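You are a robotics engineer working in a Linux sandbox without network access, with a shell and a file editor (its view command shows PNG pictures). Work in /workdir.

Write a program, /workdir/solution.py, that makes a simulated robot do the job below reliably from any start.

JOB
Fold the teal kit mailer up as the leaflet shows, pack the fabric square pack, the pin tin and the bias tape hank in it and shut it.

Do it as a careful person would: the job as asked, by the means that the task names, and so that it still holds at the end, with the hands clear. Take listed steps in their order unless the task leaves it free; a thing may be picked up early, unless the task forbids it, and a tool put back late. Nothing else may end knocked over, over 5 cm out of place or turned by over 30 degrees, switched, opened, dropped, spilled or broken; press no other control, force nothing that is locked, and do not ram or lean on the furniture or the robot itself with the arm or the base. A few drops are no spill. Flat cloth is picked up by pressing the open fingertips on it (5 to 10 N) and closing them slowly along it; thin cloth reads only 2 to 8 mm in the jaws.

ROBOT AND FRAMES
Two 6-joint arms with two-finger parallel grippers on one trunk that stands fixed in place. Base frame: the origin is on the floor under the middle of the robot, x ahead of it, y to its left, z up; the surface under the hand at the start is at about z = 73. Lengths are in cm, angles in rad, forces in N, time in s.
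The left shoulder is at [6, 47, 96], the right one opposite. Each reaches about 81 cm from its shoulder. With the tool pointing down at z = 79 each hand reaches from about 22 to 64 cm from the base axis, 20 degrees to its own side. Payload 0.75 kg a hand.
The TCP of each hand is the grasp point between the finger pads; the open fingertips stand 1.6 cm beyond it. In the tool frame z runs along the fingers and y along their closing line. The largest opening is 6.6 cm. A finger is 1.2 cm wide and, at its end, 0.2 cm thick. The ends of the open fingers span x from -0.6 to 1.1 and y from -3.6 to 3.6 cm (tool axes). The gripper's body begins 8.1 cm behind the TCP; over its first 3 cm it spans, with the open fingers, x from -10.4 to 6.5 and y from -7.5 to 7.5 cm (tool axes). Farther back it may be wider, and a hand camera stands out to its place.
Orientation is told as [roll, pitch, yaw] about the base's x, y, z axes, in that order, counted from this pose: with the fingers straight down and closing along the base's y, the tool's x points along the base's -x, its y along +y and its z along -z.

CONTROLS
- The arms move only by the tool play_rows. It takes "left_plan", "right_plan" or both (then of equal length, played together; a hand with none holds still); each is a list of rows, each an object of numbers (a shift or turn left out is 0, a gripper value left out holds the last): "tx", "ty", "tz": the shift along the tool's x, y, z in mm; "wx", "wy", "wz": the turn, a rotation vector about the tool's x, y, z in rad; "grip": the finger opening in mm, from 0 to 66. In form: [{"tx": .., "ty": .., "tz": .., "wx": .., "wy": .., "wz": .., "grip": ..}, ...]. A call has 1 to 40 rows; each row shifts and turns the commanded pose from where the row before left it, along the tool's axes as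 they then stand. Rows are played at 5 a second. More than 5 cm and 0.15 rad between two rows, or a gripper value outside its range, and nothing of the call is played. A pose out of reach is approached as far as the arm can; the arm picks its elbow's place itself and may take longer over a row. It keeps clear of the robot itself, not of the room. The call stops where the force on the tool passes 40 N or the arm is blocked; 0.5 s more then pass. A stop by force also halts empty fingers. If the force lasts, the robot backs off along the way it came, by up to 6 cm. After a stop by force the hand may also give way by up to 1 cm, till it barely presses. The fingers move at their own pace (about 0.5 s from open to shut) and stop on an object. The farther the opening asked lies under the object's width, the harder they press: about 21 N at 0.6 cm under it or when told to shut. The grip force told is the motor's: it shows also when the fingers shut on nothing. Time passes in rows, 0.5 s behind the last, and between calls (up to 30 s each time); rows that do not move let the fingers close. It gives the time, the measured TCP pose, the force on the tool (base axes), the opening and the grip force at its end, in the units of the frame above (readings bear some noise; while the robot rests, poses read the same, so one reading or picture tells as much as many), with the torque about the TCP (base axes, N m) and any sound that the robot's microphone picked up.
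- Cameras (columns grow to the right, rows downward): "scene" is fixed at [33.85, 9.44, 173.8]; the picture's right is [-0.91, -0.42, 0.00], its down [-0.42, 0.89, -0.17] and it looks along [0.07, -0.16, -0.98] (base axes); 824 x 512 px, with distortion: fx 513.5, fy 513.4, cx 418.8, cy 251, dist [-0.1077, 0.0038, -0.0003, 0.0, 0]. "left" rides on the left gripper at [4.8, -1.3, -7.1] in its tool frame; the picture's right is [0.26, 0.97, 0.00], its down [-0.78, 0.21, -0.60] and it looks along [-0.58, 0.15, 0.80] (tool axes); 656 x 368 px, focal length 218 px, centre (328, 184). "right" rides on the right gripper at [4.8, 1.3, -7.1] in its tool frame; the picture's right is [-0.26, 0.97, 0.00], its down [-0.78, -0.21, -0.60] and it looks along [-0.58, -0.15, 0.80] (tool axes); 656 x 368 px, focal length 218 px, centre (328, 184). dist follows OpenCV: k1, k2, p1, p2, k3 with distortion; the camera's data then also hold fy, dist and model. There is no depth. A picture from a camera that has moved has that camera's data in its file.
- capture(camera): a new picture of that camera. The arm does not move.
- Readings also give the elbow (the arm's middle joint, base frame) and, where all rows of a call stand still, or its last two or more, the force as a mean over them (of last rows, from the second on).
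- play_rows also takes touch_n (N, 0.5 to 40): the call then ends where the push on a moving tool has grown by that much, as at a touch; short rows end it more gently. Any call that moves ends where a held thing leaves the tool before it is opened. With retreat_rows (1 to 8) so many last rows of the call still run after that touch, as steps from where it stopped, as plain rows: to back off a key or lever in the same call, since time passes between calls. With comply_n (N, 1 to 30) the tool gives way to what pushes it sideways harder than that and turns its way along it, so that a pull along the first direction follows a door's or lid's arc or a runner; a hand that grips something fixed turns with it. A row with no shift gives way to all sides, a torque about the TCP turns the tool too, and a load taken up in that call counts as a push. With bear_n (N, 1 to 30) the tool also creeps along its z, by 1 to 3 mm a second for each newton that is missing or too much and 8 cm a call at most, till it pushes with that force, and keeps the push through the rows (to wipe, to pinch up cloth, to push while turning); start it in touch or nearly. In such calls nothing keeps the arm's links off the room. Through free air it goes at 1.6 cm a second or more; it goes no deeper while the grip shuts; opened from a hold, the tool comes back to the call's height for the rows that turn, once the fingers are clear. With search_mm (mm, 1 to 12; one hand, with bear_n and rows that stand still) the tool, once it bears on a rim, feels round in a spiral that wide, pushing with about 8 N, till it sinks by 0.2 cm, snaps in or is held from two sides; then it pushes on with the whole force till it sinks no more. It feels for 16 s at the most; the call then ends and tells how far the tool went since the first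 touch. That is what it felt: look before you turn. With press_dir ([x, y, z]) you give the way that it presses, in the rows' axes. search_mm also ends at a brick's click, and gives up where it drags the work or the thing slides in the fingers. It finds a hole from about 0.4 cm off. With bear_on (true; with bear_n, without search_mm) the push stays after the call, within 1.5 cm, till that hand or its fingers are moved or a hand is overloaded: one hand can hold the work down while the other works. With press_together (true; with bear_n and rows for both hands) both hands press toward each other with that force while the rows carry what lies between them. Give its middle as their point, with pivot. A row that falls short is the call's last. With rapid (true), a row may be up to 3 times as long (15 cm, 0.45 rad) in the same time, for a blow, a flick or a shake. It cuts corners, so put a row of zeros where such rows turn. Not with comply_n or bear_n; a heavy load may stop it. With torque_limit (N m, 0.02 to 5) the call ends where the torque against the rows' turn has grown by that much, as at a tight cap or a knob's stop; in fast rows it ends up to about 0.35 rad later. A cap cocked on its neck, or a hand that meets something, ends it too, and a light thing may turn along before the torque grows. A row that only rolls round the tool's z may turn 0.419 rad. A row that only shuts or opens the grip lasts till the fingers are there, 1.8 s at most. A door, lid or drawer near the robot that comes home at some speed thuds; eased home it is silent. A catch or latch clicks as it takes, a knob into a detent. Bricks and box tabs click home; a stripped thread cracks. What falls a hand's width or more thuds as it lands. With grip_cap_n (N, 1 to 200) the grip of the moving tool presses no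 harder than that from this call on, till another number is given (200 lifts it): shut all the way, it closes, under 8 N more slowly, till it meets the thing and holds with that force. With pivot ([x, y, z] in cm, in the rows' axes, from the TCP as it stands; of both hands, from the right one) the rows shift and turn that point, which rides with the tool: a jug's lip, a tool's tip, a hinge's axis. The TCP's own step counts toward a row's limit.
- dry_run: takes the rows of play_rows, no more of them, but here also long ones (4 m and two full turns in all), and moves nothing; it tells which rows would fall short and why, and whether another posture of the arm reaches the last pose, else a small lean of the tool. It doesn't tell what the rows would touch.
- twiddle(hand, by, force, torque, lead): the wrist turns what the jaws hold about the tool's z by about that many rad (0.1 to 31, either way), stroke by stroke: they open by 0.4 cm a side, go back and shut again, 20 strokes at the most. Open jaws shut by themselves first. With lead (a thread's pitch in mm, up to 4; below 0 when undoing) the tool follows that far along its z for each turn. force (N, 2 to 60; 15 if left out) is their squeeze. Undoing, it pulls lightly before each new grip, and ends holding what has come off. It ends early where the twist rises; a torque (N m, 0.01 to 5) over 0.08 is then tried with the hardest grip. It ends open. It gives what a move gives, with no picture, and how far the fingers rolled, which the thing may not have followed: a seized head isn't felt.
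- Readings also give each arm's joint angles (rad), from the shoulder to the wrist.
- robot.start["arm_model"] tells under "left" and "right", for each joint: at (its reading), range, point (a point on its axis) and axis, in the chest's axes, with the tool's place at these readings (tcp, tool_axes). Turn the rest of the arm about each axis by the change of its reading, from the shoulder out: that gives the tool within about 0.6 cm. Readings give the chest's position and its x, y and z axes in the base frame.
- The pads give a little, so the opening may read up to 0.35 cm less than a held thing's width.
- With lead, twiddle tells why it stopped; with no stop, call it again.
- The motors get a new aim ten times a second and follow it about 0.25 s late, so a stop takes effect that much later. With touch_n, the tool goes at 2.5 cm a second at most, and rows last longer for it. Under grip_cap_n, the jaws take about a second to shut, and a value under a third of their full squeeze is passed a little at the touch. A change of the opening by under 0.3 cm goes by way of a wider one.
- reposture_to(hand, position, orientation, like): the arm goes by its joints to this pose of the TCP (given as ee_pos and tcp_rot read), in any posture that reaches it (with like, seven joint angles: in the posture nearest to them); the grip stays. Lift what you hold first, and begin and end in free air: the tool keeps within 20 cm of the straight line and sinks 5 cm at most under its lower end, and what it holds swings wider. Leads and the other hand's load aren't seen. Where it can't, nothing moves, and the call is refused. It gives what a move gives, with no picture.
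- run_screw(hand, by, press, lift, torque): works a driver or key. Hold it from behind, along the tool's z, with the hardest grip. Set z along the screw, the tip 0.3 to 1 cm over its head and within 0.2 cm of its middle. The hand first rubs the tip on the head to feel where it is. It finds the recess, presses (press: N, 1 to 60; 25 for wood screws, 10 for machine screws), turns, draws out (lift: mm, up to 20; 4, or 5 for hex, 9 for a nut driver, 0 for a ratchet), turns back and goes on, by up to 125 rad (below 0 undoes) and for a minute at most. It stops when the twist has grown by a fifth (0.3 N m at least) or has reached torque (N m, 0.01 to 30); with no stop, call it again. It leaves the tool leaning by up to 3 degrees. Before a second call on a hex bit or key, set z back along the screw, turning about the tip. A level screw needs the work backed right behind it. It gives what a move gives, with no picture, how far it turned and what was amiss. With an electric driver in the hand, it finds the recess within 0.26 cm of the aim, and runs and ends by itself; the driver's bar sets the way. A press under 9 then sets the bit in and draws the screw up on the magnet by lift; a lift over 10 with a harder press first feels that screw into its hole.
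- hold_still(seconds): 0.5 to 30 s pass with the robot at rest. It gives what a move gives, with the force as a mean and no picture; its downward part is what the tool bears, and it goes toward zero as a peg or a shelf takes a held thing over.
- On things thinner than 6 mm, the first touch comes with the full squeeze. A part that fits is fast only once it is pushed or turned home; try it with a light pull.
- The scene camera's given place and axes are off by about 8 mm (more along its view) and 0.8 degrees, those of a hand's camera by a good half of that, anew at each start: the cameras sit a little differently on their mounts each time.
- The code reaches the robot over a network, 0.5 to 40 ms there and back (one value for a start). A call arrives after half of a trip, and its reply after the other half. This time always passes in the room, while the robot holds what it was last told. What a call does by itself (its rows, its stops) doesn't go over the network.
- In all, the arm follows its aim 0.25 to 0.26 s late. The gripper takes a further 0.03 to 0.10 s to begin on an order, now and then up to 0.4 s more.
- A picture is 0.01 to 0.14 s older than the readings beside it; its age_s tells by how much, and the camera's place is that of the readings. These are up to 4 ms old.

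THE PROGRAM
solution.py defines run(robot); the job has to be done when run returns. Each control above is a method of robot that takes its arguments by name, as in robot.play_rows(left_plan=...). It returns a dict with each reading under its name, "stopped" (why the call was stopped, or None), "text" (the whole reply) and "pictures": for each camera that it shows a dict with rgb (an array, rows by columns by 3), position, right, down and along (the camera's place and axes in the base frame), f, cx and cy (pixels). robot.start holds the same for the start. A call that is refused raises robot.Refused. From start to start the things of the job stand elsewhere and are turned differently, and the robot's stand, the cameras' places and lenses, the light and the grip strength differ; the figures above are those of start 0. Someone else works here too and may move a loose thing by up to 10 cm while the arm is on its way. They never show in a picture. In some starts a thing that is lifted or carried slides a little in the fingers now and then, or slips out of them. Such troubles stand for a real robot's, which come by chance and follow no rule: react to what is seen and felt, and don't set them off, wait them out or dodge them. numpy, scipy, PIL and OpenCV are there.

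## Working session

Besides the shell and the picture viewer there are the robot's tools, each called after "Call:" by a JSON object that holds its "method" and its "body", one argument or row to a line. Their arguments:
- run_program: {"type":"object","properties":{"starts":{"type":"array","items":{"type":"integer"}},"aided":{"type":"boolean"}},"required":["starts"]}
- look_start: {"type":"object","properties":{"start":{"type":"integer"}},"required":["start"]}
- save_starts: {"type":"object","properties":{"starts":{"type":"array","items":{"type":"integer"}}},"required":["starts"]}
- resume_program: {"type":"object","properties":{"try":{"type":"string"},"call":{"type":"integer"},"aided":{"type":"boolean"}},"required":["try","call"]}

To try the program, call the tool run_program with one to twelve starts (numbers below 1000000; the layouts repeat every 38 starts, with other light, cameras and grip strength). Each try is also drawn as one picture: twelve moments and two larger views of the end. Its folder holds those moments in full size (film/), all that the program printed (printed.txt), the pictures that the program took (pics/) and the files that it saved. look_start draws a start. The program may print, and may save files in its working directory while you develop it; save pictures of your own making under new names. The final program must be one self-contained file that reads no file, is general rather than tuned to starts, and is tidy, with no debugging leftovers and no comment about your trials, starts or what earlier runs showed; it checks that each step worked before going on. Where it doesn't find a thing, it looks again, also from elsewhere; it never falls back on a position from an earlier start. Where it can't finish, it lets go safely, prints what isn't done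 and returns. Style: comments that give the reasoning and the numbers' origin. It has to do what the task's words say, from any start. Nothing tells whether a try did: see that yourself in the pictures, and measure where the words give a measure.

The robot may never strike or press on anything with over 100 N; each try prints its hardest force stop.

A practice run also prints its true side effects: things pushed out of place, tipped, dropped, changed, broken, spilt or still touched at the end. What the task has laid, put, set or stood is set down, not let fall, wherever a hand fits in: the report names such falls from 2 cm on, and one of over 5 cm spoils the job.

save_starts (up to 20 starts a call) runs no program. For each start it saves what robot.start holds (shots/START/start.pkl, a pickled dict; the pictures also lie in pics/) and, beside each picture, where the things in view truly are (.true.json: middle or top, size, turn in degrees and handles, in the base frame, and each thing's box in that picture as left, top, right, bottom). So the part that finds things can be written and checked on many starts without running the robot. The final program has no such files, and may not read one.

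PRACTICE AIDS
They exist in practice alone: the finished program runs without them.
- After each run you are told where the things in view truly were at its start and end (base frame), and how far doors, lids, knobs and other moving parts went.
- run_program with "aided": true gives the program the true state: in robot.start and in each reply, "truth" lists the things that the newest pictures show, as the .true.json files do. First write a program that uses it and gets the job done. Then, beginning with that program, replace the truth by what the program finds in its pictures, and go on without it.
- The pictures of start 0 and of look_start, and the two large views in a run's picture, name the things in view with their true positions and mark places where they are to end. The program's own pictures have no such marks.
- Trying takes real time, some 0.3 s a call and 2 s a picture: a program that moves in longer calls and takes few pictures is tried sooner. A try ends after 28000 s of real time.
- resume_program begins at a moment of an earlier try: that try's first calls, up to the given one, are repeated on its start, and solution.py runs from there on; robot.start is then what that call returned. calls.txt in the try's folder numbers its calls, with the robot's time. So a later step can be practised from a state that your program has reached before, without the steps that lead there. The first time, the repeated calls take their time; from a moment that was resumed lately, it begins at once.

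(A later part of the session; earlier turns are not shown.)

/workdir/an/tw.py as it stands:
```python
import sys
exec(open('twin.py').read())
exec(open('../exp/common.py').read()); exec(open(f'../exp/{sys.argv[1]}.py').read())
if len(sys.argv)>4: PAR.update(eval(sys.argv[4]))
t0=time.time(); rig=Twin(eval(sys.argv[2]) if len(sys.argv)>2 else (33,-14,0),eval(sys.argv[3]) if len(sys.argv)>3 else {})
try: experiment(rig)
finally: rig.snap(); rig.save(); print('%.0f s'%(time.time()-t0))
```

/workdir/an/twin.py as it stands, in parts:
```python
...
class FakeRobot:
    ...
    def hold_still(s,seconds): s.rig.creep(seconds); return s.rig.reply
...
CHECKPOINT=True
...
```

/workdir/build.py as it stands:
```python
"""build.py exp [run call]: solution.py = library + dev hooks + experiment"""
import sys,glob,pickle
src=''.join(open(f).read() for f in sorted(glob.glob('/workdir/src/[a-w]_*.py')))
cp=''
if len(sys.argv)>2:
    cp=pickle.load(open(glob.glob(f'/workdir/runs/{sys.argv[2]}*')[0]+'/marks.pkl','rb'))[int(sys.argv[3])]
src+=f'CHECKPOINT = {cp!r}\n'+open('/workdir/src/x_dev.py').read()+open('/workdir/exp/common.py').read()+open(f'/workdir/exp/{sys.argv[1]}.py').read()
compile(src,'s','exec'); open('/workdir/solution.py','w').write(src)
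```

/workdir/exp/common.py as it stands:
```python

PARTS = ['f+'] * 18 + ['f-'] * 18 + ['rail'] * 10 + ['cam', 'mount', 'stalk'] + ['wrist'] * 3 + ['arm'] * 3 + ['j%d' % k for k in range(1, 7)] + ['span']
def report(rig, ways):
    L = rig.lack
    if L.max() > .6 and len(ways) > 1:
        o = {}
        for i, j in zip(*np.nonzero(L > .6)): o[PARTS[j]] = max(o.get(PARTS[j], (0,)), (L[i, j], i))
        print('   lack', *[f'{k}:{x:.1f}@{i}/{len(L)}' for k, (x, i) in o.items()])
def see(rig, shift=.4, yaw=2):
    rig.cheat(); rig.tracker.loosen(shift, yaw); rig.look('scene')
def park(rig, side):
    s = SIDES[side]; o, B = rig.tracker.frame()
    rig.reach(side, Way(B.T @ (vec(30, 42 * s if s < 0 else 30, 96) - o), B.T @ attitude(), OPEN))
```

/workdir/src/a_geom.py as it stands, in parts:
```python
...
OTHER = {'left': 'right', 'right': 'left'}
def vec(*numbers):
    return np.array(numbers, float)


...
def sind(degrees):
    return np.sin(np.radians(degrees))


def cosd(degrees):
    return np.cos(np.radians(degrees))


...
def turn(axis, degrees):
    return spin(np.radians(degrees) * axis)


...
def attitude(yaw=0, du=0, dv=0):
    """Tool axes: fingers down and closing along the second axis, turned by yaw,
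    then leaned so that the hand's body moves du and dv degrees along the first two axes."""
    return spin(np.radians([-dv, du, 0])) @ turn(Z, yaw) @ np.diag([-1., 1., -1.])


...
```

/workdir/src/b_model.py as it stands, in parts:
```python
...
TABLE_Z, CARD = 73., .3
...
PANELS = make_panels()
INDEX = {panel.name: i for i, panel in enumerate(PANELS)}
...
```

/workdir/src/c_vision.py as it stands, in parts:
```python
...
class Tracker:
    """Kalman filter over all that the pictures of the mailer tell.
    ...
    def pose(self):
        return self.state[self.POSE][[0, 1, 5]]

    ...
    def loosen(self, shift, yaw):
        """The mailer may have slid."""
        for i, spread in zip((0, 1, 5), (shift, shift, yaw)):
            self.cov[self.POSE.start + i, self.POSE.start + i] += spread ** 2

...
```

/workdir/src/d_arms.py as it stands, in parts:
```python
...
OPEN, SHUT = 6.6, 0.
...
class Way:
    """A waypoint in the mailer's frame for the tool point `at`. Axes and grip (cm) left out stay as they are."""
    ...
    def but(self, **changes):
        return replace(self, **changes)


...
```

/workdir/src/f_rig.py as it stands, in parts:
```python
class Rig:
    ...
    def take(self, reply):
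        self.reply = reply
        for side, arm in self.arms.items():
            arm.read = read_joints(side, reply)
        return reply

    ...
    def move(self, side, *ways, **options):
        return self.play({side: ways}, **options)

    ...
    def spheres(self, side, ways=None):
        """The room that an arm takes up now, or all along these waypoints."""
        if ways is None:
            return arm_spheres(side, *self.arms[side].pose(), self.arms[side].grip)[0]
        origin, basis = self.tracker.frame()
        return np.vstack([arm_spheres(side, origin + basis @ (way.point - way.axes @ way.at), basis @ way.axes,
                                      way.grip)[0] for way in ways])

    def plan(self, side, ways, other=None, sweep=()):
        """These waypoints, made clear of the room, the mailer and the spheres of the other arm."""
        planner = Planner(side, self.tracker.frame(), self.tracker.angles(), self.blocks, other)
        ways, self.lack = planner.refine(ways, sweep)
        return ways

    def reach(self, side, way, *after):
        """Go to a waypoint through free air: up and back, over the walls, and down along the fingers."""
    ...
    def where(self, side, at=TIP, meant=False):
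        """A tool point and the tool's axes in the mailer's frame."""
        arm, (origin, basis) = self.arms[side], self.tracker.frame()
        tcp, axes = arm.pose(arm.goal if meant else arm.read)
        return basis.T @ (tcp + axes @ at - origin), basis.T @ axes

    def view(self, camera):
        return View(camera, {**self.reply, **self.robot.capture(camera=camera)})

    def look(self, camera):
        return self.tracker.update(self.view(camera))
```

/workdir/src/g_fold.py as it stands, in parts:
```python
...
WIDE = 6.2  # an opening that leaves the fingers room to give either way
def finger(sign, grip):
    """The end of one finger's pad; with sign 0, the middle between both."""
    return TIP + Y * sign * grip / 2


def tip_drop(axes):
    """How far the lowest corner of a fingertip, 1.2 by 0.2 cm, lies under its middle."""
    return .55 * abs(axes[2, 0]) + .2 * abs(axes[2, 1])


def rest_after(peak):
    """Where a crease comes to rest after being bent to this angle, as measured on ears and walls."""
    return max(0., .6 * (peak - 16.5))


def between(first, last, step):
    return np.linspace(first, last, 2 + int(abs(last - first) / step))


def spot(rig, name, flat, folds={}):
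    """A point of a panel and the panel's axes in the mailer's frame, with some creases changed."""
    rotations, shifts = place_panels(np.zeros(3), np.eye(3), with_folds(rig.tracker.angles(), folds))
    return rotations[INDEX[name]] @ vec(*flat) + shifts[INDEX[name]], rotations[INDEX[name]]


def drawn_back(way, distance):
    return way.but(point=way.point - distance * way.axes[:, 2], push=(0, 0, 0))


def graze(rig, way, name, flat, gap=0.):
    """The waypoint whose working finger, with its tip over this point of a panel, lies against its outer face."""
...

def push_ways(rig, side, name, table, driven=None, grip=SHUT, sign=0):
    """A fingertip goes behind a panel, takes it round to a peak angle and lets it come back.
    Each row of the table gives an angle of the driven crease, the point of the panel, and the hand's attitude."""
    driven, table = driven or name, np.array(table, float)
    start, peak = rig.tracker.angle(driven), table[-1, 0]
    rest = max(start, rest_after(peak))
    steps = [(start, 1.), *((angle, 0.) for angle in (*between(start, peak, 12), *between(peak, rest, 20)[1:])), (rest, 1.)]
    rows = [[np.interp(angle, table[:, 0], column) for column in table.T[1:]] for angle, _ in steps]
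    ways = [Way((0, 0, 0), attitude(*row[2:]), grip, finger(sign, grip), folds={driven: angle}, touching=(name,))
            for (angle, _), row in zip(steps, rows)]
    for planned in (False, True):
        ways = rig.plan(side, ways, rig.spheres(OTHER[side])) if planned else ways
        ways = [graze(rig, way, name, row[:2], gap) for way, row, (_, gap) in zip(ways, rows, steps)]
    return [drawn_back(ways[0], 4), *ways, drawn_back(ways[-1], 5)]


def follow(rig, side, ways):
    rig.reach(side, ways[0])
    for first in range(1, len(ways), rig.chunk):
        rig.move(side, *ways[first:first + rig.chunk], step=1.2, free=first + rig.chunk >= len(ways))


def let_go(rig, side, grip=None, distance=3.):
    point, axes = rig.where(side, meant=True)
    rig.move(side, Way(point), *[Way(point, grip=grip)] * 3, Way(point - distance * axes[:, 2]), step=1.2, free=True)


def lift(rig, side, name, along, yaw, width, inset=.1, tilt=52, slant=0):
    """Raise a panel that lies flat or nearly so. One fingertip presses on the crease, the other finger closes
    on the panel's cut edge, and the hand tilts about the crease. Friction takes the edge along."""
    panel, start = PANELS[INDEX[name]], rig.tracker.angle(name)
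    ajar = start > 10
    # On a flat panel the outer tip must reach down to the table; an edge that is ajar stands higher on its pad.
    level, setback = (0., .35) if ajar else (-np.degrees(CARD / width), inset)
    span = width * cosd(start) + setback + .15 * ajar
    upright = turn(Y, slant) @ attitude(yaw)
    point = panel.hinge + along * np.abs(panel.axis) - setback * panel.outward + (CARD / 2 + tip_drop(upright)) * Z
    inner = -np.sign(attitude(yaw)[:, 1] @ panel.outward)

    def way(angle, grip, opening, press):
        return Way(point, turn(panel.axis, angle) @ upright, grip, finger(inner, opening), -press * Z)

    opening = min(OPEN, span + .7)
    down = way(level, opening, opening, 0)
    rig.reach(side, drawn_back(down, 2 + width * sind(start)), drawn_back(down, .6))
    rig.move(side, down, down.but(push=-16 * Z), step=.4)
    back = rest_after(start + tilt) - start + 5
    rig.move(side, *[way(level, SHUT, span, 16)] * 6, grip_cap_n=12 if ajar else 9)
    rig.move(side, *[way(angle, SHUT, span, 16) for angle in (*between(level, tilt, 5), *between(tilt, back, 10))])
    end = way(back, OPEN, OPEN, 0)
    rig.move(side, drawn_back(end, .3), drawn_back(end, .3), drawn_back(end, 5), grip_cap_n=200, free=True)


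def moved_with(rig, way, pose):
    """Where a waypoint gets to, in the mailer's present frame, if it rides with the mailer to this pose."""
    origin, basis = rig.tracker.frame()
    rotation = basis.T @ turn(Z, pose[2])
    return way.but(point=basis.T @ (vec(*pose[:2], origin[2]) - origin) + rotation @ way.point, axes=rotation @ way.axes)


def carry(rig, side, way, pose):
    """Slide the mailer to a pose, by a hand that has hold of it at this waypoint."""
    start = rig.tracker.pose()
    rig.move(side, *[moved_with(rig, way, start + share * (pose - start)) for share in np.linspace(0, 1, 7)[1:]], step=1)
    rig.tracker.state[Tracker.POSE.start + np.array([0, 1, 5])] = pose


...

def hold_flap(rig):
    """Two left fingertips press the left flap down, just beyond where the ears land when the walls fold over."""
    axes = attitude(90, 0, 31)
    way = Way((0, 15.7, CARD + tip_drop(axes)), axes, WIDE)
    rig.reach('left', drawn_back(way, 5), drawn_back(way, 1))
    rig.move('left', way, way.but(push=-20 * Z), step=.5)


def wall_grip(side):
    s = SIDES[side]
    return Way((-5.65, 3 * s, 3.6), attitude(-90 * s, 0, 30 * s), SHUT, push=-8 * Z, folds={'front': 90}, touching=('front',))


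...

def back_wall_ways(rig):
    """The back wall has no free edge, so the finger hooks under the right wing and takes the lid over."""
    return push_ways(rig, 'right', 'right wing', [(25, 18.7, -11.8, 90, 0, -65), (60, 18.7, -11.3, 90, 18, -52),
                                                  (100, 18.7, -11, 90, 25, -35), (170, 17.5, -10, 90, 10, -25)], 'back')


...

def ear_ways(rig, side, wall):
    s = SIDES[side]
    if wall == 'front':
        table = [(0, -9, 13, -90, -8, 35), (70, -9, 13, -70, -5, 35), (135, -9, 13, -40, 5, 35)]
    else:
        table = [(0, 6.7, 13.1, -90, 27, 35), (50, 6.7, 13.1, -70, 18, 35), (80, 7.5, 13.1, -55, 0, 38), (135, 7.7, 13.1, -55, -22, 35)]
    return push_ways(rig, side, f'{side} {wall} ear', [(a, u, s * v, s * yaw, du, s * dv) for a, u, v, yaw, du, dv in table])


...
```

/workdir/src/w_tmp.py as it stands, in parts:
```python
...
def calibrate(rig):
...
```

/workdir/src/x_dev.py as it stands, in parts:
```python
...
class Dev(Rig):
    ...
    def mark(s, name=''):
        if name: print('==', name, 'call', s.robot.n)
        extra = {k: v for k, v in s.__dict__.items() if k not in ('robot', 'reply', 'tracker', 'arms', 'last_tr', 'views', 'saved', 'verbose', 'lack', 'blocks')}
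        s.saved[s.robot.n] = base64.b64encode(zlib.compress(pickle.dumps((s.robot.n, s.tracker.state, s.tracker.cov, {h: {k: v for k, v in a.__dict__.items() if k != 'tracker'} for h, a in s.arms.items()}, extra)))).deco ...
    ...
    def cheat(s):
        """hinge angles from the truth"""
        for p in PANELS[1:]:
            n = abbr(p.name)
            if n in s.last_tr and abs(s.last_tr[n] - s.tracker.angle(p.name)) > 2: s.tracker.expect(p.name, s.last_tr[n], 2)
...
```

```bash
cd /workdir; python - <<'E'
import re
s=open('src/g_fold.py').read()
a=s.index('def push_ways'); b=s.index('def let_go')
s=s[:a]+'''def push_ways(rig, side, name, table, driven=None, grip=SHUT, sign=0):
    """A fingertip goes behind a panel, takes it round to a peak angle and lets it come back: two lists of waypoints.
    Each row of the table gives an angle of the driven crease, the point of the panel, and the hand's attitude."""
    driven, table = driven or name, np.array(table, float)
    start, peak = rig.tracker.angle(driven), table[-1, 0]
    rest = max(start, rest_after(peak))
    out = [(start, 1.), *((angle, 0.) for angle in between(start, peak, 12))]
    steps = [*out, *((angle, 0.) for angle in between(peak, rest, 20)[1:]), (rest, 1.)]
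    rows = [[np.interp(angle, table[:, 0], column) for column in table.T[1:]] for angle, _ in steps]
    ways = [Way((0, 0, 0), attitude(*row[2:]), grip, finger(sign, grip), folds={driven: angle}, touching=(name,))
            for (angle, _), row in zip(steps, rows)]
    for planned in (False, True):
        ways = rig.plan(side, ways, rig.spheres(OTHER[side])) if planned else ways
        ways = [graze(rig, way, name, row[:2], gap) for way, row, (_, gap) in zip(ways, rows, steps)]
    return [drawn_back(ways[0], 4), *ways[:len(out)]], [*ways[len(out):], drawn_back(ways[-1], 5)]


def bend(rig, side, out, back, seconds):
    """Card creeps: a crease that is held at its peak for a while springs back less."""
    rig.reach(side, out[0])
    for first in range(1, len(out), rig.chunk):
        rig.move(side, *out[first:first + rig.chunk], step=1.2)
    rig.take(rig.robot.hold_still(seconds=seconds))
    rig.move(side, *back, step=1.2, free=True)


'''+s[b:]
s=s.replace("def lift(rig, side, name, along, yaw, width, inset=.1, tilt=52, slant=0):","def lift(rig, side, name, along, upright, width, inset=.1, tilt=52):")
s=s.replace("    upright = turn(Y, slant) @ attitude(yaw)\n    point = panel.hinge","    point = panel.hinge").replace("np.sign(attitude(yaw)[:, 1] @ panel.outward)","np.sign(upright[:, 1] @ panel.outward)")
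a=s.index('def hold_flap'); b=s.index('def wall_grip')
s=s[:a]+'''def hold_down(rig, u, v, grip):
    """Two left fingertips press the blank on the table."""
    axes = attitude(90, 0, 31)
    way = Way((u, v, CARD + tip_drop(axes)), axes, grip)
    rig.reach('left', drawn_back(way, 5), drawn_back(way, 1))
    rig.move('left', way, way.but(push=-18 * Z), step=.5)


'''+s[b:]
a=s.index('def back_wall_ways'); b=s.index('def ear_ways')
s=s[:a]+'''def lid_hook_ways(rig):
    """The back wall has no free edge, so a finger slides under the raised right wing and takes the lid up."""
    out, back = push_ways(rig, 'right', 'right wing', [(0, 18.5, -11.6, 0, 0, -55), (12, 18.5, -10.5, 10, 0, -65),
                                                       (28, 18.5, -8.5, 25, 0, -74), (84, 18.5, -8.5, 75, 0, -74)], 'back', OPEN, -1)
    entry = [out[2].but(point=(18.5, v, z)) for v, z in ((-16, 3), (-15, .35), (-11.8, .35))]
    return entry + out[3:], back


def back_wall_ways(rig):
    return push_ways(rig, 'right', 'right wing', [(35, 17.5, -8.6, 90, 0, -68), (60, 17.5, -8.6, 90, 15, -58),
                                                  (100, 17, -8.6, 90, 20, -45), (144, 16.5, -8.6, 90, 10, -35)], 'back')


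def front_wall_ways(rig):
    return push_ways(rig, 'right', 'front', [(35, -10.9, 0, 90, 0, -10), (90, -10.3, 0, 90, -5, -10),
                                             (146, -10.3, 0, 90, -18, -10)], grip=3.6, sign=1)


'''+s[b:]
open('src/g_fold.py','w').write(s)
E
cat > exp/e22.py <<'E'
def lifts(rig, name, *a, goal=26, **k):
    for n in range(3):
        if rig.tracker.angle(name) > goal: break
        rig.verbose = False; lift(rig, 'right', name, *a, **k); rig.cheat(); rig.verbose = True; see(rig)
def experiment(rig):
    rig.verbose = False; R = 'right'
    if not CHECKPOINT: calibrate(rig)
    rig.verbose = True; rig.chunk = 3
    lifts(rig, 'right wing', 18.3, attitude(0, -10), 5.37, goal=12)
    hold_down(rig, -1.5, 4, 4.); bend(rig, R, *lid_hook_ways(rig), 5); let_go(rig, 'left'); see(rig); rig.mark('hooked')
    hold_down(rig, 0, 15.7, WIDE); bend(rig, R, *back_wall_ways(rig), 10); see(rig); rig.mark('back')
E
cd an; python tw.py e22 "(36.5,-20,0)" "{}" "dict(mu_table=.27)"
```

```text
4 r 18.3,-8.5,0.5 F 0,-4,16 RW=29 |36.5 -20.0 0.0 y-1 t0|  r.f>RW r.f>table  r:LIMIT j1 -0
6 l -1.5,4.5,1.5 F -0,-0,-0 RW=23 |36.4 -19.8 -0.0 y0 t0|   l:LIMIT j1 -0
7 l -1.5,4.0,0.5 F -0,0,18  l.f>B  l:LIMIT j1 -3
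8 r 18.5,-16.0,3.0 F -0,0,-0  l.f>B 
9 r 18.1,-10.6,3.3 F 0,-2,-1 B=5 L=3 RW=38  l.f>B r.f>RW 
10 r 14.4,-8.8,9.6 F 1,-3,-1 B=30 L=10 RW=78  l.f>B r.f>RW 
11 r 7.2,-8.8,12.9 F 1,-3,-0 B=67  l.f>B r.f>RW 
12 r 16.0,-13.7,9.1 F -0,-0,0 B=25 L=-1 RW=38  l.f>B r.f>RW 
13 l -1.5,5.5,3.1 F -0,0,0  l.f>B  l:LIMIT j1 -3
== hooked
14 l -0.0,16.2,1.5 F 0,-0,-0  
15 l -0.0,15.7,0.5 F -0,0,18  l.f>LT 
16 r 17.2,-13.7,4.8 F -0,0,-0  l.f>LT 
17 r 16.0,-9.3,6.0 F -0,-0,-0 B=29 RW=44  l.f>LT r.f>RW 
18 r 10.7,-9.0,10.9 F 1,-2,0 B=56 L=6 RW=52 |36.5 -19.8 0.4 y1 t3|  l.f>LT r.f>RW 
19 r 4.0,-9.1,11.5 F 1,-3,1 B=88 L=9 RW=63  l.f>LT r.f>RW 
20 r -1.7,-9.2,8.5 F -0,-4,2 B=120 RW=72 |36.5 -19.8 -0.0 y1 t0|  l.f>LT r.f>RW 
21 r -3.2,-9.1,6.9 F -1,-5,2 B=130  l.f>LT r.f>RW 
22 r 10.7,-13.4,14.0 F 0,-0,0 B=63 L=-1 RW=38  l.f>LT r.f>RW 
== back
69 s
```

```bash
cd /workdir; python - <<'E'
s=open('src/g_fold.py').read()
a=s.index('def lid_hook_ways'); b=s.index('def front_wall_ways')
s=s[:a]+'''def lid_hook_ways(rig, peak=95):
    """The back wall has no free edge, so a finger slides under the raised right wing and takes the lid up.
    The wing and the lid's crease give, which leaves the wall some 15 degrees short of the hand."""
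    def way(angle, v=-11.6, z=.35):
        point = spot(rig, 'base', (5.65, 0, 0))[0] + turn(Y, -angle) @ vec(12.85, v, z)
        return Way(point, turn(Y, -.6 * angle) @ attitude(0, 0, -55), OPEN, finger(-1, OPEN))

    rest = rest_after(peak - 15)
    return ([way(0, -16, 3), way(0, -15), *map(way, between(0, peak, 12))],
            [*map(way, between(peak, rest, 20)), drawn_back(way(rest), 6)])


def back_wall_ways(rig):
    return push_ways(rig, 'right', 'lid', [(35, 17.5, -7, 90, 0, -72), (60, 17.5, -7, 90, 18, -60),
                                           (100, 17, -7, 90, 22, -45), (142, 16.5, -7, 90, 10, -35)], 'back')


'''+s[b:]
open('src/g_fold.py','w').write(s)
E
sed -i "s/attitude(0, -10)/attitude(0, -5)/; s/hold_down(rig, -1.5, 4, 4.)/hold_down(rig, -2, 6, 4.)/" exp/e22.py
cd an; python tw.py e22 "(35,-18,0)" "{}" "dict(mu_table=.27,mu_pad=.9)"
```

```text
4 r 18.3,-8.4,0.3 F 0,-4,16 RW=29 |35.0 -18.2 0.0 y-0 t0|  r.f>L r.f>RW r.f>table  r:LIMIT j1 -5
6 l -2.0,6.5,1.5 F -0,-0,-0 RW=23 |34.8 -17.9 -0.0 y1 t0|  
7 l -2.0,6.0,0.5 F -0,0,18  l.f>B 
8 r 18.5,-16.0,3.0 F -0,0,-0  l.f>B 
9 r 18.2,-11.6,2.9 F 0,0,-0 B=4 RW=31  l.f>B r.f>RW 
10 r 14.2,-11.6,9.6 F 1,-0,-1 B=28 L=9 RW=46  l.f>B r.f>RW 
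11 r 7.0,-11.7,12.8 F 1,-1,-0 B=65  l.f>B r.f>RW 
12 r 4.3,-11.7,12.8 F 1,-1,0 B=78  l.f>B r.f>RW 
13 r 14.2,-16.5,11.4 F -0,-0,0 B=29 L=-1 RW=23  l.f>B r.f>RW 
14 l -2.0,7.5,3.1 F 0,0,0  l.f>B 
== hooked
15 l -0.0,16.2,1.5 F 0,-0,-0  
16 l -0.0,15.7,0.5 F -0,0,18  l.f>LT 
17 r 18.3,-10.7,4.9 F -0,0,-0  l.f>LT 
18 r 15.7,-7.0,6.6 F -0,-0,-0 B=40 RW=28  l.f>LT r.f>RW 
19 r 9.8,-7.1,11.1 F 1,-1,-0 B=67 L=5 LFE=3 LO=4 RW=23 |34.9 -17.9 1.0 y1 t5|  l.f>LT r.f>RW 
20 r 2.9,-7.2,11.0 F 1,-2,0 B=106 LBE=-6 |34.8 -17.9 0.8 y0 t5|  l.f>LT r.f>L r.f>RW 
21 r -2.3,-7.4,7.4 F 2,-4,1 B=138 L=8 |34.5 -17.8 0.4 y-1 t3|  l.f>LT r.f>L r.f>RW 
22 r 12.3,-10.9,13.4 F 0,-0,0 B=68 L=-1 LFE=0 LBE=-0 LO=-0 |34.5 -17.8 -0.0 y-1 t0|  l.f>LT r.f>L r.f>RW 
== back
75 s
```

```bash
cd /workdir; python - <<'E'
s=open('src/g_fold.py').read()
a=s.index('def carry'); b=s.index('def hold_down')
s=s[:a]+'''def carry(rig, side, pose, press):
    """Slide the mailer to a pose by a hand that has hold of it. It slips a little, so look and go on."""
    for _ in range(4):
        start = rig.tracker.pose()
        way = Way(*rig.where(side, meant=True), push=-press * Z)
        rig.move(side, *[moved_with(rig, way, start + share * (pose - start)) for share in np.linspace(0, 1, 7)[1:]], step=1)
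        rig.tracker.state[Tracker.POSE.start + np.array([0, 1, 5])] = start + .85 * (pose - start)
        rig.tracker.loosen(.3 + .15 * np.linalg.norm((pose - start)[:2]), 2 + .3 * abs(pose - start)[2])
        rig.look('scene')
        if np.all(np.abs(rig.tracker.pose() - pose) < (.5, .5, 2.5)):
            break


def drag(rig, pose):
    """The pads grip the card better than the table does, so two fingertips on the base take the blank along."""
    way = Way((0, -3, CARD), attitude(0, 0, 0), WIDE)
    rig.reach('right', drawn_back(way, 1))
    rig.move('right', way, way.but(push=-10 * Z), step=.5)
    carry(rig, 'right', vec(*pose), 10)
    let_go(rig, 'right')


'''+s[b:]
open('src/g_fold.py','w').write(s)
E
cat > exp/e22.py <<'E'
def lifts(rig, name, *a, goal=26, **k):
    for n in range(3):
        if rig.tracker.angle(name) > goal: break
        rig.verbose = False; lift(rig, 'right', name, *a, **k); rig.cheat(); rig.verbose = True; see(rig)
def experiment(rig):
    rig.verbose = False; R = 'right'
    if not CHECKPOINT: calibrate(rig)
    drag(rig, (36.5, -21, -4)); rig.verbose = True; see(rig); rig.mark('dragged')
    lifts(rig, 'right wing', 18.3, attitude(0, -5), 5.37, goal=12)
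    lifts(rig, 'front', -4, attitude(90), 6.2)
    lifts(rig, 'left inner', 0, attitude(0, -20), 5.97); lifts(rig, 'right inner', 0, attitude(), 5.97); rig.mark('lifted')
    rig.chunk = 4
    hold_down(rig, -2, 6, 4.); bend(rig, R, *lid_hook_ways(rig), 5); let_go(rig, 'left'); see(rig); rig.mark('hooked')
    hold_down(rig, 0, 15.7, WIDE); bend(rig, R, *back_wall_ways(rig), 10); see(rig); rig.mark('back')
    bend(rig, R, *front_wall_ways(rig), 20); let_go(rig, 'left'); park(rig, 'left'); see(rig); rig.mark('front')
E
python build.py e22 033_start12 20
```

```text
(no output)
```

Call:
{"method": "resume_program", "body": {
  "try": "033_start12",
  "call": 20,
  "aided": true
}}

```text
start 12: the program ran to its end; ended at 96 s after 24 calls; force stops 0; side effects: kit box right dust is still touched; picture: runs/054_start12/film.png
truly, at the start (base frame, cm): teal kit mailer middle [38.2, -12.3, 73.1], turned -102.0 degrees; fabric square pack middle [55.6, 26.0, 74.2], turned 121.0 degrees; teal kit mailer inside top [38.6, -12.4, 73.3], turned -102.0 degrees; pin tin middle [48.5, 22.8, 74.2], turned 112.0 degrees; bias tape hank middle [42.2, 18.7, 74.2], turned 120.0 degrees; teal kit mailer front wall middle [29.6, -10.5, 73.1], turned to 0.0 degrees (shut 90.0, open 0.0); notions tray middle [49.0, 22.6, 73.6], turned 117.0 degrees; teal kit mailer left front ear middle [32.1, 0.7, 73.1], turned to -0.0 degrees (shut 90.0, open 0.0); teal kit mailer left outer wall middle [40.8, -0.1, 73.1], turned to -0.0 degrees (shut 90.0, open 0.0); teal kit mailer right front ear middle [27.3, -21.7, 73.1], turned to -0.0 degrees (shut 90.0, open 0.0); teal kit mailer left inner wall middle [42.3, 6.6, 73.1], turned to 0.0 degrees (shut 90.0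, open 0.0); teal kit mailer back wall middle [46.8, -14.2, 73.1], turned to -0.0 degrees (shut 90.0, open 0.0); teal kit mailer right outer wall middle [35.5, -24.6, 73.1], turned to -0.0 degrees (shut 90.0, open 0.0); teal kit mailer left wall top middle [41.6, 3.3, 73.1], turned to 0.0 degrees (shut 90.0, open 0.0); teal kit mailer left back ear middle [49.1, -2.9, 73.1], turned to 0.0 degrees (shut 90.0, open 0.0); teal kit mailer right wall top middle [34.8, -28.0, 73.1], turned to 0.0 degrees (shut 90.0, open 0.0)
truly, at the end (base frame, cm): teal kit mailer middle [37.6, -21.5, 73.2], turned -97.0 degrees; fabric square pack middle [55.6, 26.0, 74.2], turned 121.0 degrees; teal kit mailer inside top [38.0, -21.5, 73.3], turned -97.0 degrees; pin tin middle [48.5, 22.8, 74.2], turned 112.0 degrees; bias tape hank middle [42.2, 18.7, 74.2], turned 120.0 degrees; teal kit mailer right lid wing middle [53.6, -34.1, 73.1], turned to 0.0 degrees (shut 90.0, open 0.0); teal kit mailer lid middle [54.9, -23.7, 73.1], turned to 0.0 degrees (shut 90.0, open 0.0); teal kit mailer right back ear middle [44.8, -34.0, 73.2], turned to 0.4 degrees (shut 90.0, open 0.0); teal kit mailer tuck flap middle [63.1, -24.7, 73.2], turned to 0.5 degrees (shut 90.0, open 0.0); teal kit mailer back wall middle [46.4, -22.6, 73.2], turned to -0.0 degrees (shut 90.0, open 0.0); teal kit mailer right outer wall middle [36.0, -33.9, 73.2], turned to 0.1 degrees (shut 90.0, open 0.0); teal kit mailer left lid wing middle [56.3, -13.3, 73.2], turned to 0.1 degrees (shut 90.0, open 0.0); teal kit mailer right wall top middle [35.6, -37.3, 73.2], turned to -0.0 degrees (shut 90.0, open 0.0); teal kit mailer right inner wall middle [35.2, -40.7, 73.2], turned to -0.0 degrees (shut 90.0, open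 0.0); teal kit mailer left back ear middle [47.7, -11.2, 73.2], turned to 0.2 degrees (shut 90.0, open 0.0); padded mailer middle [72.4, -51.4, 73.7], turned -76.0 degrees
truly, parts that move: teal kit mailer front wall turns from 90 (shut) to 0 (open) degrees: 0 at the start, 0 to 0.1 on the way, 0.1 at the end; teal kit mailer left front ear turns from 90 (shut) to 0 (open) degrees: -0 at the start, -0 to -0 on the way, -0 at the end; teal kit mailer left outer wall turns from 90 (shut) to 0 (open) degrees: -0 at the start, -0 to -0 on the way, -0 at the end; teal kit mailer right front ear turns from 90 (shut) to 0 (open) degrees: -0 at the start, -0 to 0.1 on the way, 0.1 at the end; teal kit mailer left inner wall turns from 90 (shut) to 0 (open) degrees: 0 at the start, 0 to 0 on the way, 0 at the end; teal kit mailer back wall turns from 90 (shut) to 0 (open) degrees: -0 at the start, -0.1 to -0 on the way, -0 at the end; teal kit mailer right outer wall turns from 90 (shut) to 0 (open) degrees: -0 at the start, -0 to 0.2 on the way, 0.1 at the end; teal kit mailer left wall top turns from 90 (shut) to 0 (open) degrees: 0 at the start, 0 to 0 on the way, 0 at the end
28 look s 308 1.00 [ 36.7 -21.   -3.5]  / |36.8 -21.3 0.1 y-4 t0| 
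== dragged call 28
34 look s 321 1.00 [ 37.2 -21.   -4.3]  / |37.3 -21.2 0.1 y-5 t0| 
40 look s 322 0.99 [ 37.5 -20.7  -4.7]  / |37.7 -20.9 0.1 y-5 t0| 
44 r 17.3,-8.2,-1.5 e 0.0,-0.0,-0.0 F -12,-9,10 g0.02 right hand out of reach, approached as far as the arm can: row 13 (row 13: joint 2 at its end (1 is at the shoulder); short by 0.2 cm and 0.052 rad) |37.6 -21.5 0.1 y-7 t0| 
UNFINISHED short
```

View /workdir/runs/054_start12/film.png

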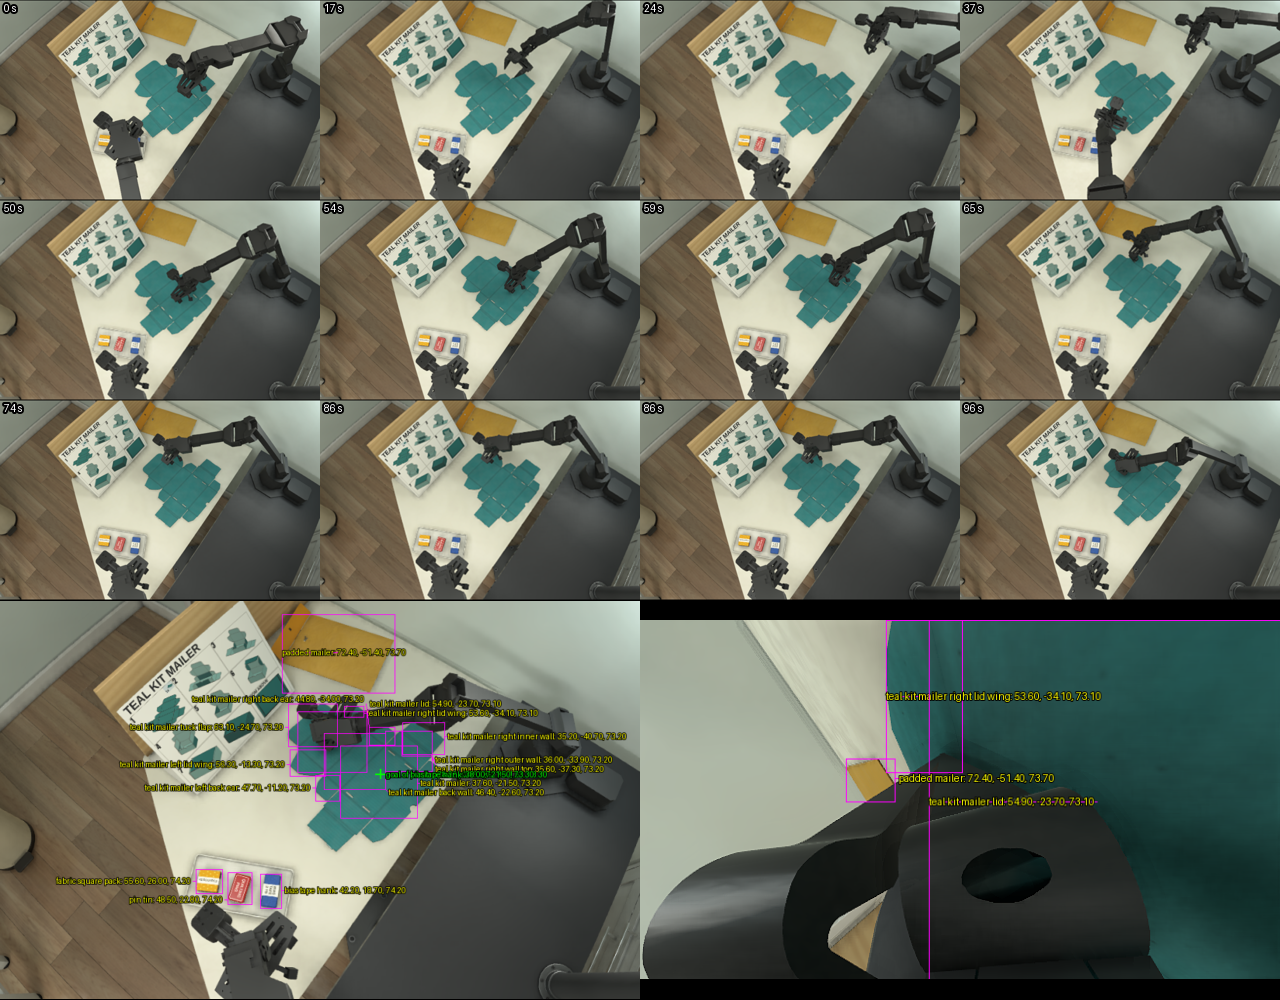

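```bash
cd /workdir; cat runs/054_start12/calls.txt | cut -c1-200 | tail -22; ls runs/054_start12 runs/054_start12/pics | head -40
```

```text
23 54.2 s play_rows
24 54.3 s capture
25 56.4 s play_rows
26 56.5 s capture
27 59.2 s play_rows
28 59.2 s capture
29 63.6 s play_rows
30 65.3 s play_rows
31 67.1 s play_rows
32 71.6 s play_rows
33 73.6 s play_rows
34 73.6 s capture
35 76.4 s play_rows
36 78.1 s play_rows
37 79.8 s play_rows
38 84.4 s play_rows
39 86.4 s play_rows
40 86.4 s capture
41 89.2 s play_rows
42 90.9 s play_rows
43 92.7 s play_rows
44 95.8 s play_rows
runs/054_start12:
calls.txt
film
film.png
marks.pkl
pics
printed.txt
solution.py
views.pkl

runs/054_start12/pics:
032_scene.json
032_scene.png
034_scene.json
034_scene.png
036_scene.json
036_scene.png
044_scene.json
044_scene.png
052_scene.json
052_scene.png
```

```bash
cd /workdir; cat > exp/e23.py <<'E'
def experiment(rig):
    R = 'right'; rig.cheat()
    name, along, upright, width, inset = 'right wing', 18.3, attitude(0, -5), 5.37, .1
    panel = PANELS[INDEX[name]]; level = -np.degrees(CARD / width); span = width + inset
    point = panel.hinge + along * np.abs(panel.axis) - inset * panel.outward + (CARD / 2 + tip_drop(upright)) * Z
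    inner = -np.sign(upright[:, 1] @ panel.outward)
    def way(angle, grip, opening, press): return Way(point, turn(panel.axis, angle) @ upright, grip, finger(inner, opening), -press * Z)
    def show():
        ax = rig.where(R)[1]; g = rig.reply['right_grip_width']
        print('    tips', rig.where(R, finger(inner, g))[0], rig.where(R, finger(-inner, g))[0], 'tilt', np.degrees(np.arcsin(ax[2, 1])).round(1), np.degrees(np.arcsin(ax[2, 0])).round(1), 'q', rig.arms[R].read)
    opening = span + .7; down = way(level, opening, opening, 0)
    rig.reach(R, drawn_back(down, 2), drawn_back(down, .6)); show(); rig.look(R); show()
    rig.move(R, down, step=.4); show()
    rig.move(R, down.but(push=-16 * Z), step=.4); show(); rig.look(R); show()
    rig.move(R, *[way(level, SHUT, span, 16)] * 6, grip_cap_n=9); show(); rig.view(R)
E
python build.py e23 054_start12 28
```

```text
(no output)
```

Call:
{"method": "resume_program", "body": {
  "try": "054_start12",
  "call": 28,
  "aided": true
}}

```text
start 12: the program ran to its end; ended at 68 s after 7 calls; force stops 0; side effects: kit box lid is still touched; kit box right dust is still touched; picture: runs/055_start12/film.png
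truly, at the start (base frame, cm): teal kit mailer middle [38.2, -12.3, 73.1], turned -102.0 degrees; fabric square pack middle [55.6, 26.0, 74.2], turned 121.0 degrees; teal kit mailer inside top [38.6, -12.4, 73.3], turned -102.0 degrees; pin tin middle [48.5, 22.8, 74.2], turned 112.0 degrees; bias tape hank middle [42.2, 18.7, 74.2], turned 120.0 degrees; teal kit mailer front wall middle [29.6, -10.5, 73.1], turned to 0.0 degrees (shut 90.0, open 0.0); notions tray middle [49.0, 22.6, 73.6], turned 117.0 degrees; teal kit mailer left front ear middle [32.1, 0.7, 73.1], turned to -0.0 degrees (shut 90.0, open 0.0); teal kit mailer left outer wall middle [40.8, -0.1, 73.1], turned to -0.0 degrees (shut 90.0, open 0.0); teal kit mailer right front ear middle [27.3, -21.7, 73.1], turned to -0.0 degrees (shut 90.0, open 0.0); teal kit mailer left inner wall middle [42.3, 6.6, 73.1], turned to 0.0 degrees (shut 90.0, open 0.0); teal kit mailer back wall middle [46.8, -14.2, 73.1], turned to -0.0 degrees (shut 90.0, open 0.0); teal kit mailer right outer wall middle [35.5, -24.6, 73.1], turned to -0.0 degrees (shut 90.0, open 0.0); teal kit mailer left wall top middle [41.6, 3.3, 73.1], turned to 0.0 degrees (shut 90.0, open 0.0); teal kit mailer left back ear middle [49.1, -2.9, 73.1], turned to 0.0 degrees (shut 90.0, open 0.0); teal kit mailer right wall top middle [34.8, -28.0, 73.1], turned to 0.0 degrees (shut 90.0, open 0.0)
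truly, at the end (base frame, cm): teal kit mailer middle [37.0, -21.4, 73.2], turned -95.0 degrees; fabric square pack middle [55.6, 26.0, 74.2], turned 121.0 degrees; teal kit mailer inside top [37.4, -21.5, 73.3], turned -95.0 degrees; pin tin middle [48.5, 22.8, 74.2], turned 112.0 degrees; bias tape hank middle [42.2, 18.7, 74.2], turned 120.0 degrees; teal kit mailer right lid wing middle [53.6, -33.3, 73.2], turned to 0.1 degrees (shut 90.0, open 0.0); teal kit mailer right back ear middle [44.7, -33.6, 73.2], turned to 0.1 degrees (shut 90.0, open 0.0); teal kit mailer lid middle [54.4, -22.8, 73.1], turned to 0.0 degrees (shut 90.0, open 0.0); teal kit mailer tuck flap middle [62.6, -23.5, 73.1], turned to 0.1 degrees (shut 90.0, open 0.0); teal kit mailer back wall middle [45.8, -22.1, 73.2], turned to -0.0 degrees (shut 90.0, open 0.0); teal kit mailer right outer wall middle [36.0, -33.9, 73.2], turned to 0.0 degrees (shut 90.0, open 0.0); teal kit mailer right wall top middle [35.7, -37.4, 73.2], turned to 0.0 degrees (shut 90.0, open 0.0); teal kit mailer right inner wall middle [35.4, -40.8, 73.2], turned to 0.0 degrees (shut 90.0, open 0.0); teal kit mailer left lid wing middle [55.2, -12.3, 73.2], turned to 0.1 degrees (shut 90.0, open 0.0); teal kit mailer left back ear middle [46.5, -10.7, 73.2], turned to 0.2 degrees (shut 90.0, open 0.0); padded mailer middle [72.4, -51.4, 73.7], turned -76.0 degrees
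truly, parts that move: teal kit mailer front wall turns from 90 (shut) to 0 (open) degrees: 0 at the start, 0 to 0.1 on the way, 0.1 at the end; teal kit mailer left front ear turns from 90 (shut) to 0 (open) degrees: -0 at the start, -0 to -0 on the way, -0 at the end; teal kit mailer left outer wall turns from 90 (shut) to 0 (open) degrees: -0 at the start, -0 to -0 on the way, -0 at the end; teal kit mailer right front ear turns from 90 (shut) to 0 (open) degrees: -0 at the start, -0 to -0 on the way, 0 at the end; teal kit mailer left inner wall turns from 90 (shut) to 0 (open) degrees: 0 at the start, 0 to 0 on the way, 0 at the end; teal kit mailer back wall turns from 90 (shut) to 0 (open) degrees: -0 at the start, -0 to -0 on the way, -0 at the end; teal kit mailer right outer wall turns from 90 (shut) to 0 (open) degrees: -0 at the start, -0 to -0 on the way, 0 at the end; teal kit mailer left wall top turns from 90 (shut) to 0 (open) degrees: 0 at the start, 0 to 0 on the way, 0 at the end
29 r 18.2,-8.3,0.8 e -0.1,-0.2,-0.1 F -10,-3,4 g6.21 |36.8 -21.3 0.1 y-4 t0| 
    tips [18.2  -8.32  0.83] [ 18.15 -14.52   0.49] tilt 3.2 -4.7 q [0.26 0.76 1.48 0.   0.82 0.28]
30 look r 45 1.00 [ 36.7 -20.9  -3.4]  / |36.8 -21.3 0.1 y-4 t0| 
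    tips [18.24 -8.46  0.75] [ 18.19 -14.66   0.41] tilt 3.2 -4.7 q [0.26 0.76 1.48 0.   0.82 0.28]
31 r 18.2,-8.2,0.5 e -0.1,-0.1,0.2 F -12,-6,8 g6.23 
    tips [18.19 -8.2   0.51] [ 18.17 -14.42   0.16] tilt 3.1 -4.6 q [0.27 0.77 1.48 0.   0.82 0.28]
32 r 18.2,-8.3,0.5 e -0.1,-0.2,0.2 F 2,-0,27 g6.20 
    tips [18.16 -8.26  0.51] [ 18.22 -14.46   0.23] tilt 2.6 -5.2 q [ 0.27  0.76  1.49 -0.02  0.81  0.29]
33 look r 46 1.00 [ 36.7 -20.9  -3.3]  / |36.8 -21.3 0.1 y-4 t0| 
    tips [18.19 -8.27  0.47] [ 18.24 -14.46   0.19] tilt 2.6 -5.1 q [ 0.27  0.76  1.49 -0.02  0.81  0.29]
34 r 18.3,-8.8,0.4 e 0.0,-0.7,0.1 F -3,-4,25 g5.74 |37.0 -21.4 0.1 y-5 t0| 
    tips [18.34 -8.67  0.42] [ 18.3  -14.4    0.17] tilt 2.5 -4.9 q [ 0.27  0.77  1.48 -0.02  0.81  0.3 ]
```

```bash
cd /workdir; ls runs/055_start12/pics; python -c "
import cv2,glob,numpy as np
f=sorted(glob.glob('runs/055_start12/pics/*right.png'))[-3:]
cv2.imwrite('tmp/a.png',np.vstack([cv2.imread(k)[40:330] for k in f]))"
```

```text
038_scene.json
038_scene.png
040_right.json
040_right.png
044_right.json
044_right.png
046_right.json
046_right.png
```

View /workdir/tmp/a.png

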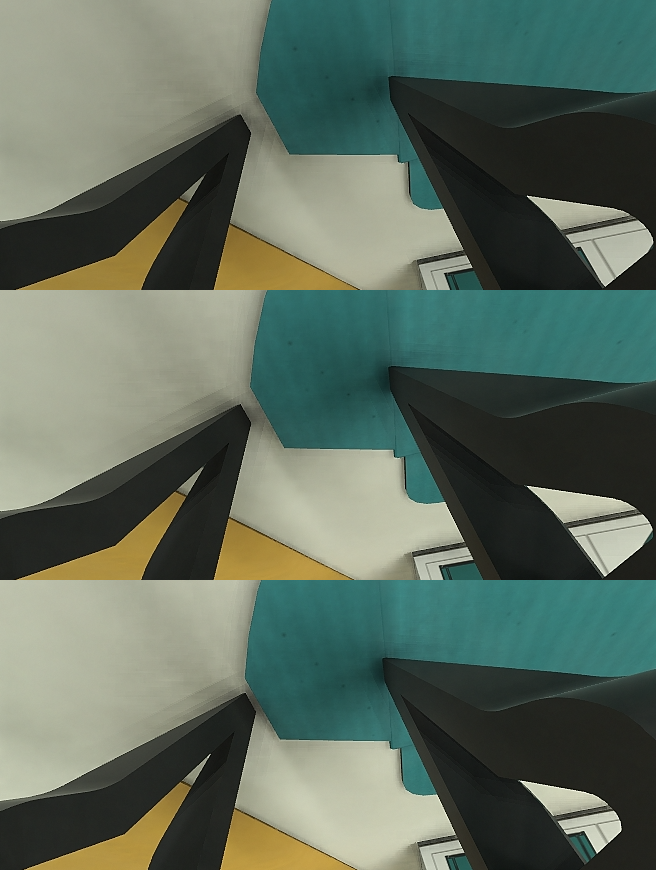

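```bash
cd /workdir; python - <<'E'
s=open('src/g_fold.py').read()
a=s.index('def lift('); b=s.index('def moved_with')
s=s[:a]+'''def lift(rig, side, name, along, upright, width, tilt=52):
    """Raise a panel that lies flat or nearly so. One fingertip presses just behind the crease, the other finger
    closes on the panel's cut edge, and the hand tilts about the crease. Friction takes the edge along."""
    panel, start = PANELS[INDEX[name]], rig.tracker.angle(name)
    ajar = start > 10
    setback = min(.4, (OPEN - width * cosd(start)) / 2 - .05)
    span = width * cosd(start) + setback + .15 * ajar
    # On a flat panel the outer tip must reach down to the table; an edge that is ajar stands higher on its pad.
    level = 0. if ajar else -np.degrees(CARD / span)
    point = panel.hinge + along * np.abs(panel.axis) - setback * panel.outward + (CARD / 2 + tip_drop(upright)) * Z
    inner, opening = -np.sign(upright[:, 1] @ panel.outward), min(OPEN, span + .5)
    down = Way(point, turn(panel.axis, level) @ upright, opening, finger(inner, opening))
    rig.reach(side, drawn_back(down, 2 + width * sind(start)), drawn_back(down, .8))
    rig.look(side)
    rig.move(side, drawn_back(down, .5), free=True)
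    rig.move(side, down, down.but(push=-16 * Z), step=.4)
    for cap in (9, 12, 15):  # the tips' own friction may stall the jaws short of the edge
        rig.move(side, *[down.but(push=-16 * Z, grip=SHUT)] * 5, grip_cap_n=cap + 3 * ajar)
        if rig.width(side) < span + .1:
            break
    at = finger(inner, rig.width(side))
    pivot = rig.where(side, at, meant=True)[0]
    back = rest_after(start + tilt) - start + 5
    rig.move(side, *[Way(pivot, turn(panel.axis, angle) @ upright, SHUT, at, -16 * Z)
                     for angle in (*between(level, tilt, 5), *between(tilt, back, 10))], grip_cap_n=9 + 3 * ajar)
    end = Way(pivot, grip=OPEN, at=finger(inner, OPEN), axes=turn(panel.axis, back) @ upright)
    rig.move(side, drawn_back(end, .3), drawn_back(end, .3), drawn_back(end, 5), grip_cap_n=200, free=True)


'''+s[b:]
open('src/g_fold.py','w').write(s)
s=open('src/f_rig.py').read()
s=s.replace("    def view(self, camera):","    def width(self, side):\n        return self.reply[side + '_grip_width']\n\n    def view(self, camera):")
open('src/f_rig.py','w').write(s)
E
cat > exp/e22.py <<'E'
def lifts(rig, name, *a, goal=26, **k):
    for n in range(3):
        if rig.tracker.angle(name) > goal: break
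        rig.verbose = n == 0 and name == 'right wing'; lift(rig, 'right', name, *a, **k); rig.cheat(); rig.verbose = True; see(rig)
def experiment(rig):
    rig.verbose = False; R = 'right'
    if not CHECKPOINT: calibrate(rig)
    lifts(rig, 'front', -4, attitude(90), 6.2)
    rig.verbose = False; drag(rig, (33, -20, -3)); rig.verbose = True; see(rig); rig.mark('dragged')
    lifts(rig, 'right wing', 18.3, attitude(0, -5), 5.37, 45, goal=12)
    lifts(rig, 'left inner', 0, attitude(0, -8), 5.97); lifts(rig, 'right inner', 0, attitude(), 5.97); rig.mark('lifted')
    rig.chunk = 4
    hold_down(rig, -2, 6, 4.); bend(rig, R, *lid_hook_ways(rig), 5); let_go(rig, 'left'); see(rig); rig.mark('hooked')
    rig.verbose = False; drag(rig, (36.5, -17, 0)); rig.verbose = True; see(rig); rig.mark('dragged')
    hold_down(rig, 0, 15.7, WIDE); bend(rig, R, *back_wall_ways(rig), 10); see(rig); rig.mark('back')
    bend(rig, R, *front_wall_ways(rig), 20); let_go(rig, 'left'); park(rig, 'left'); see(rig); rig.mark('front')
E
python build.py e22 054_start12 28
```

```text
(no output)
```

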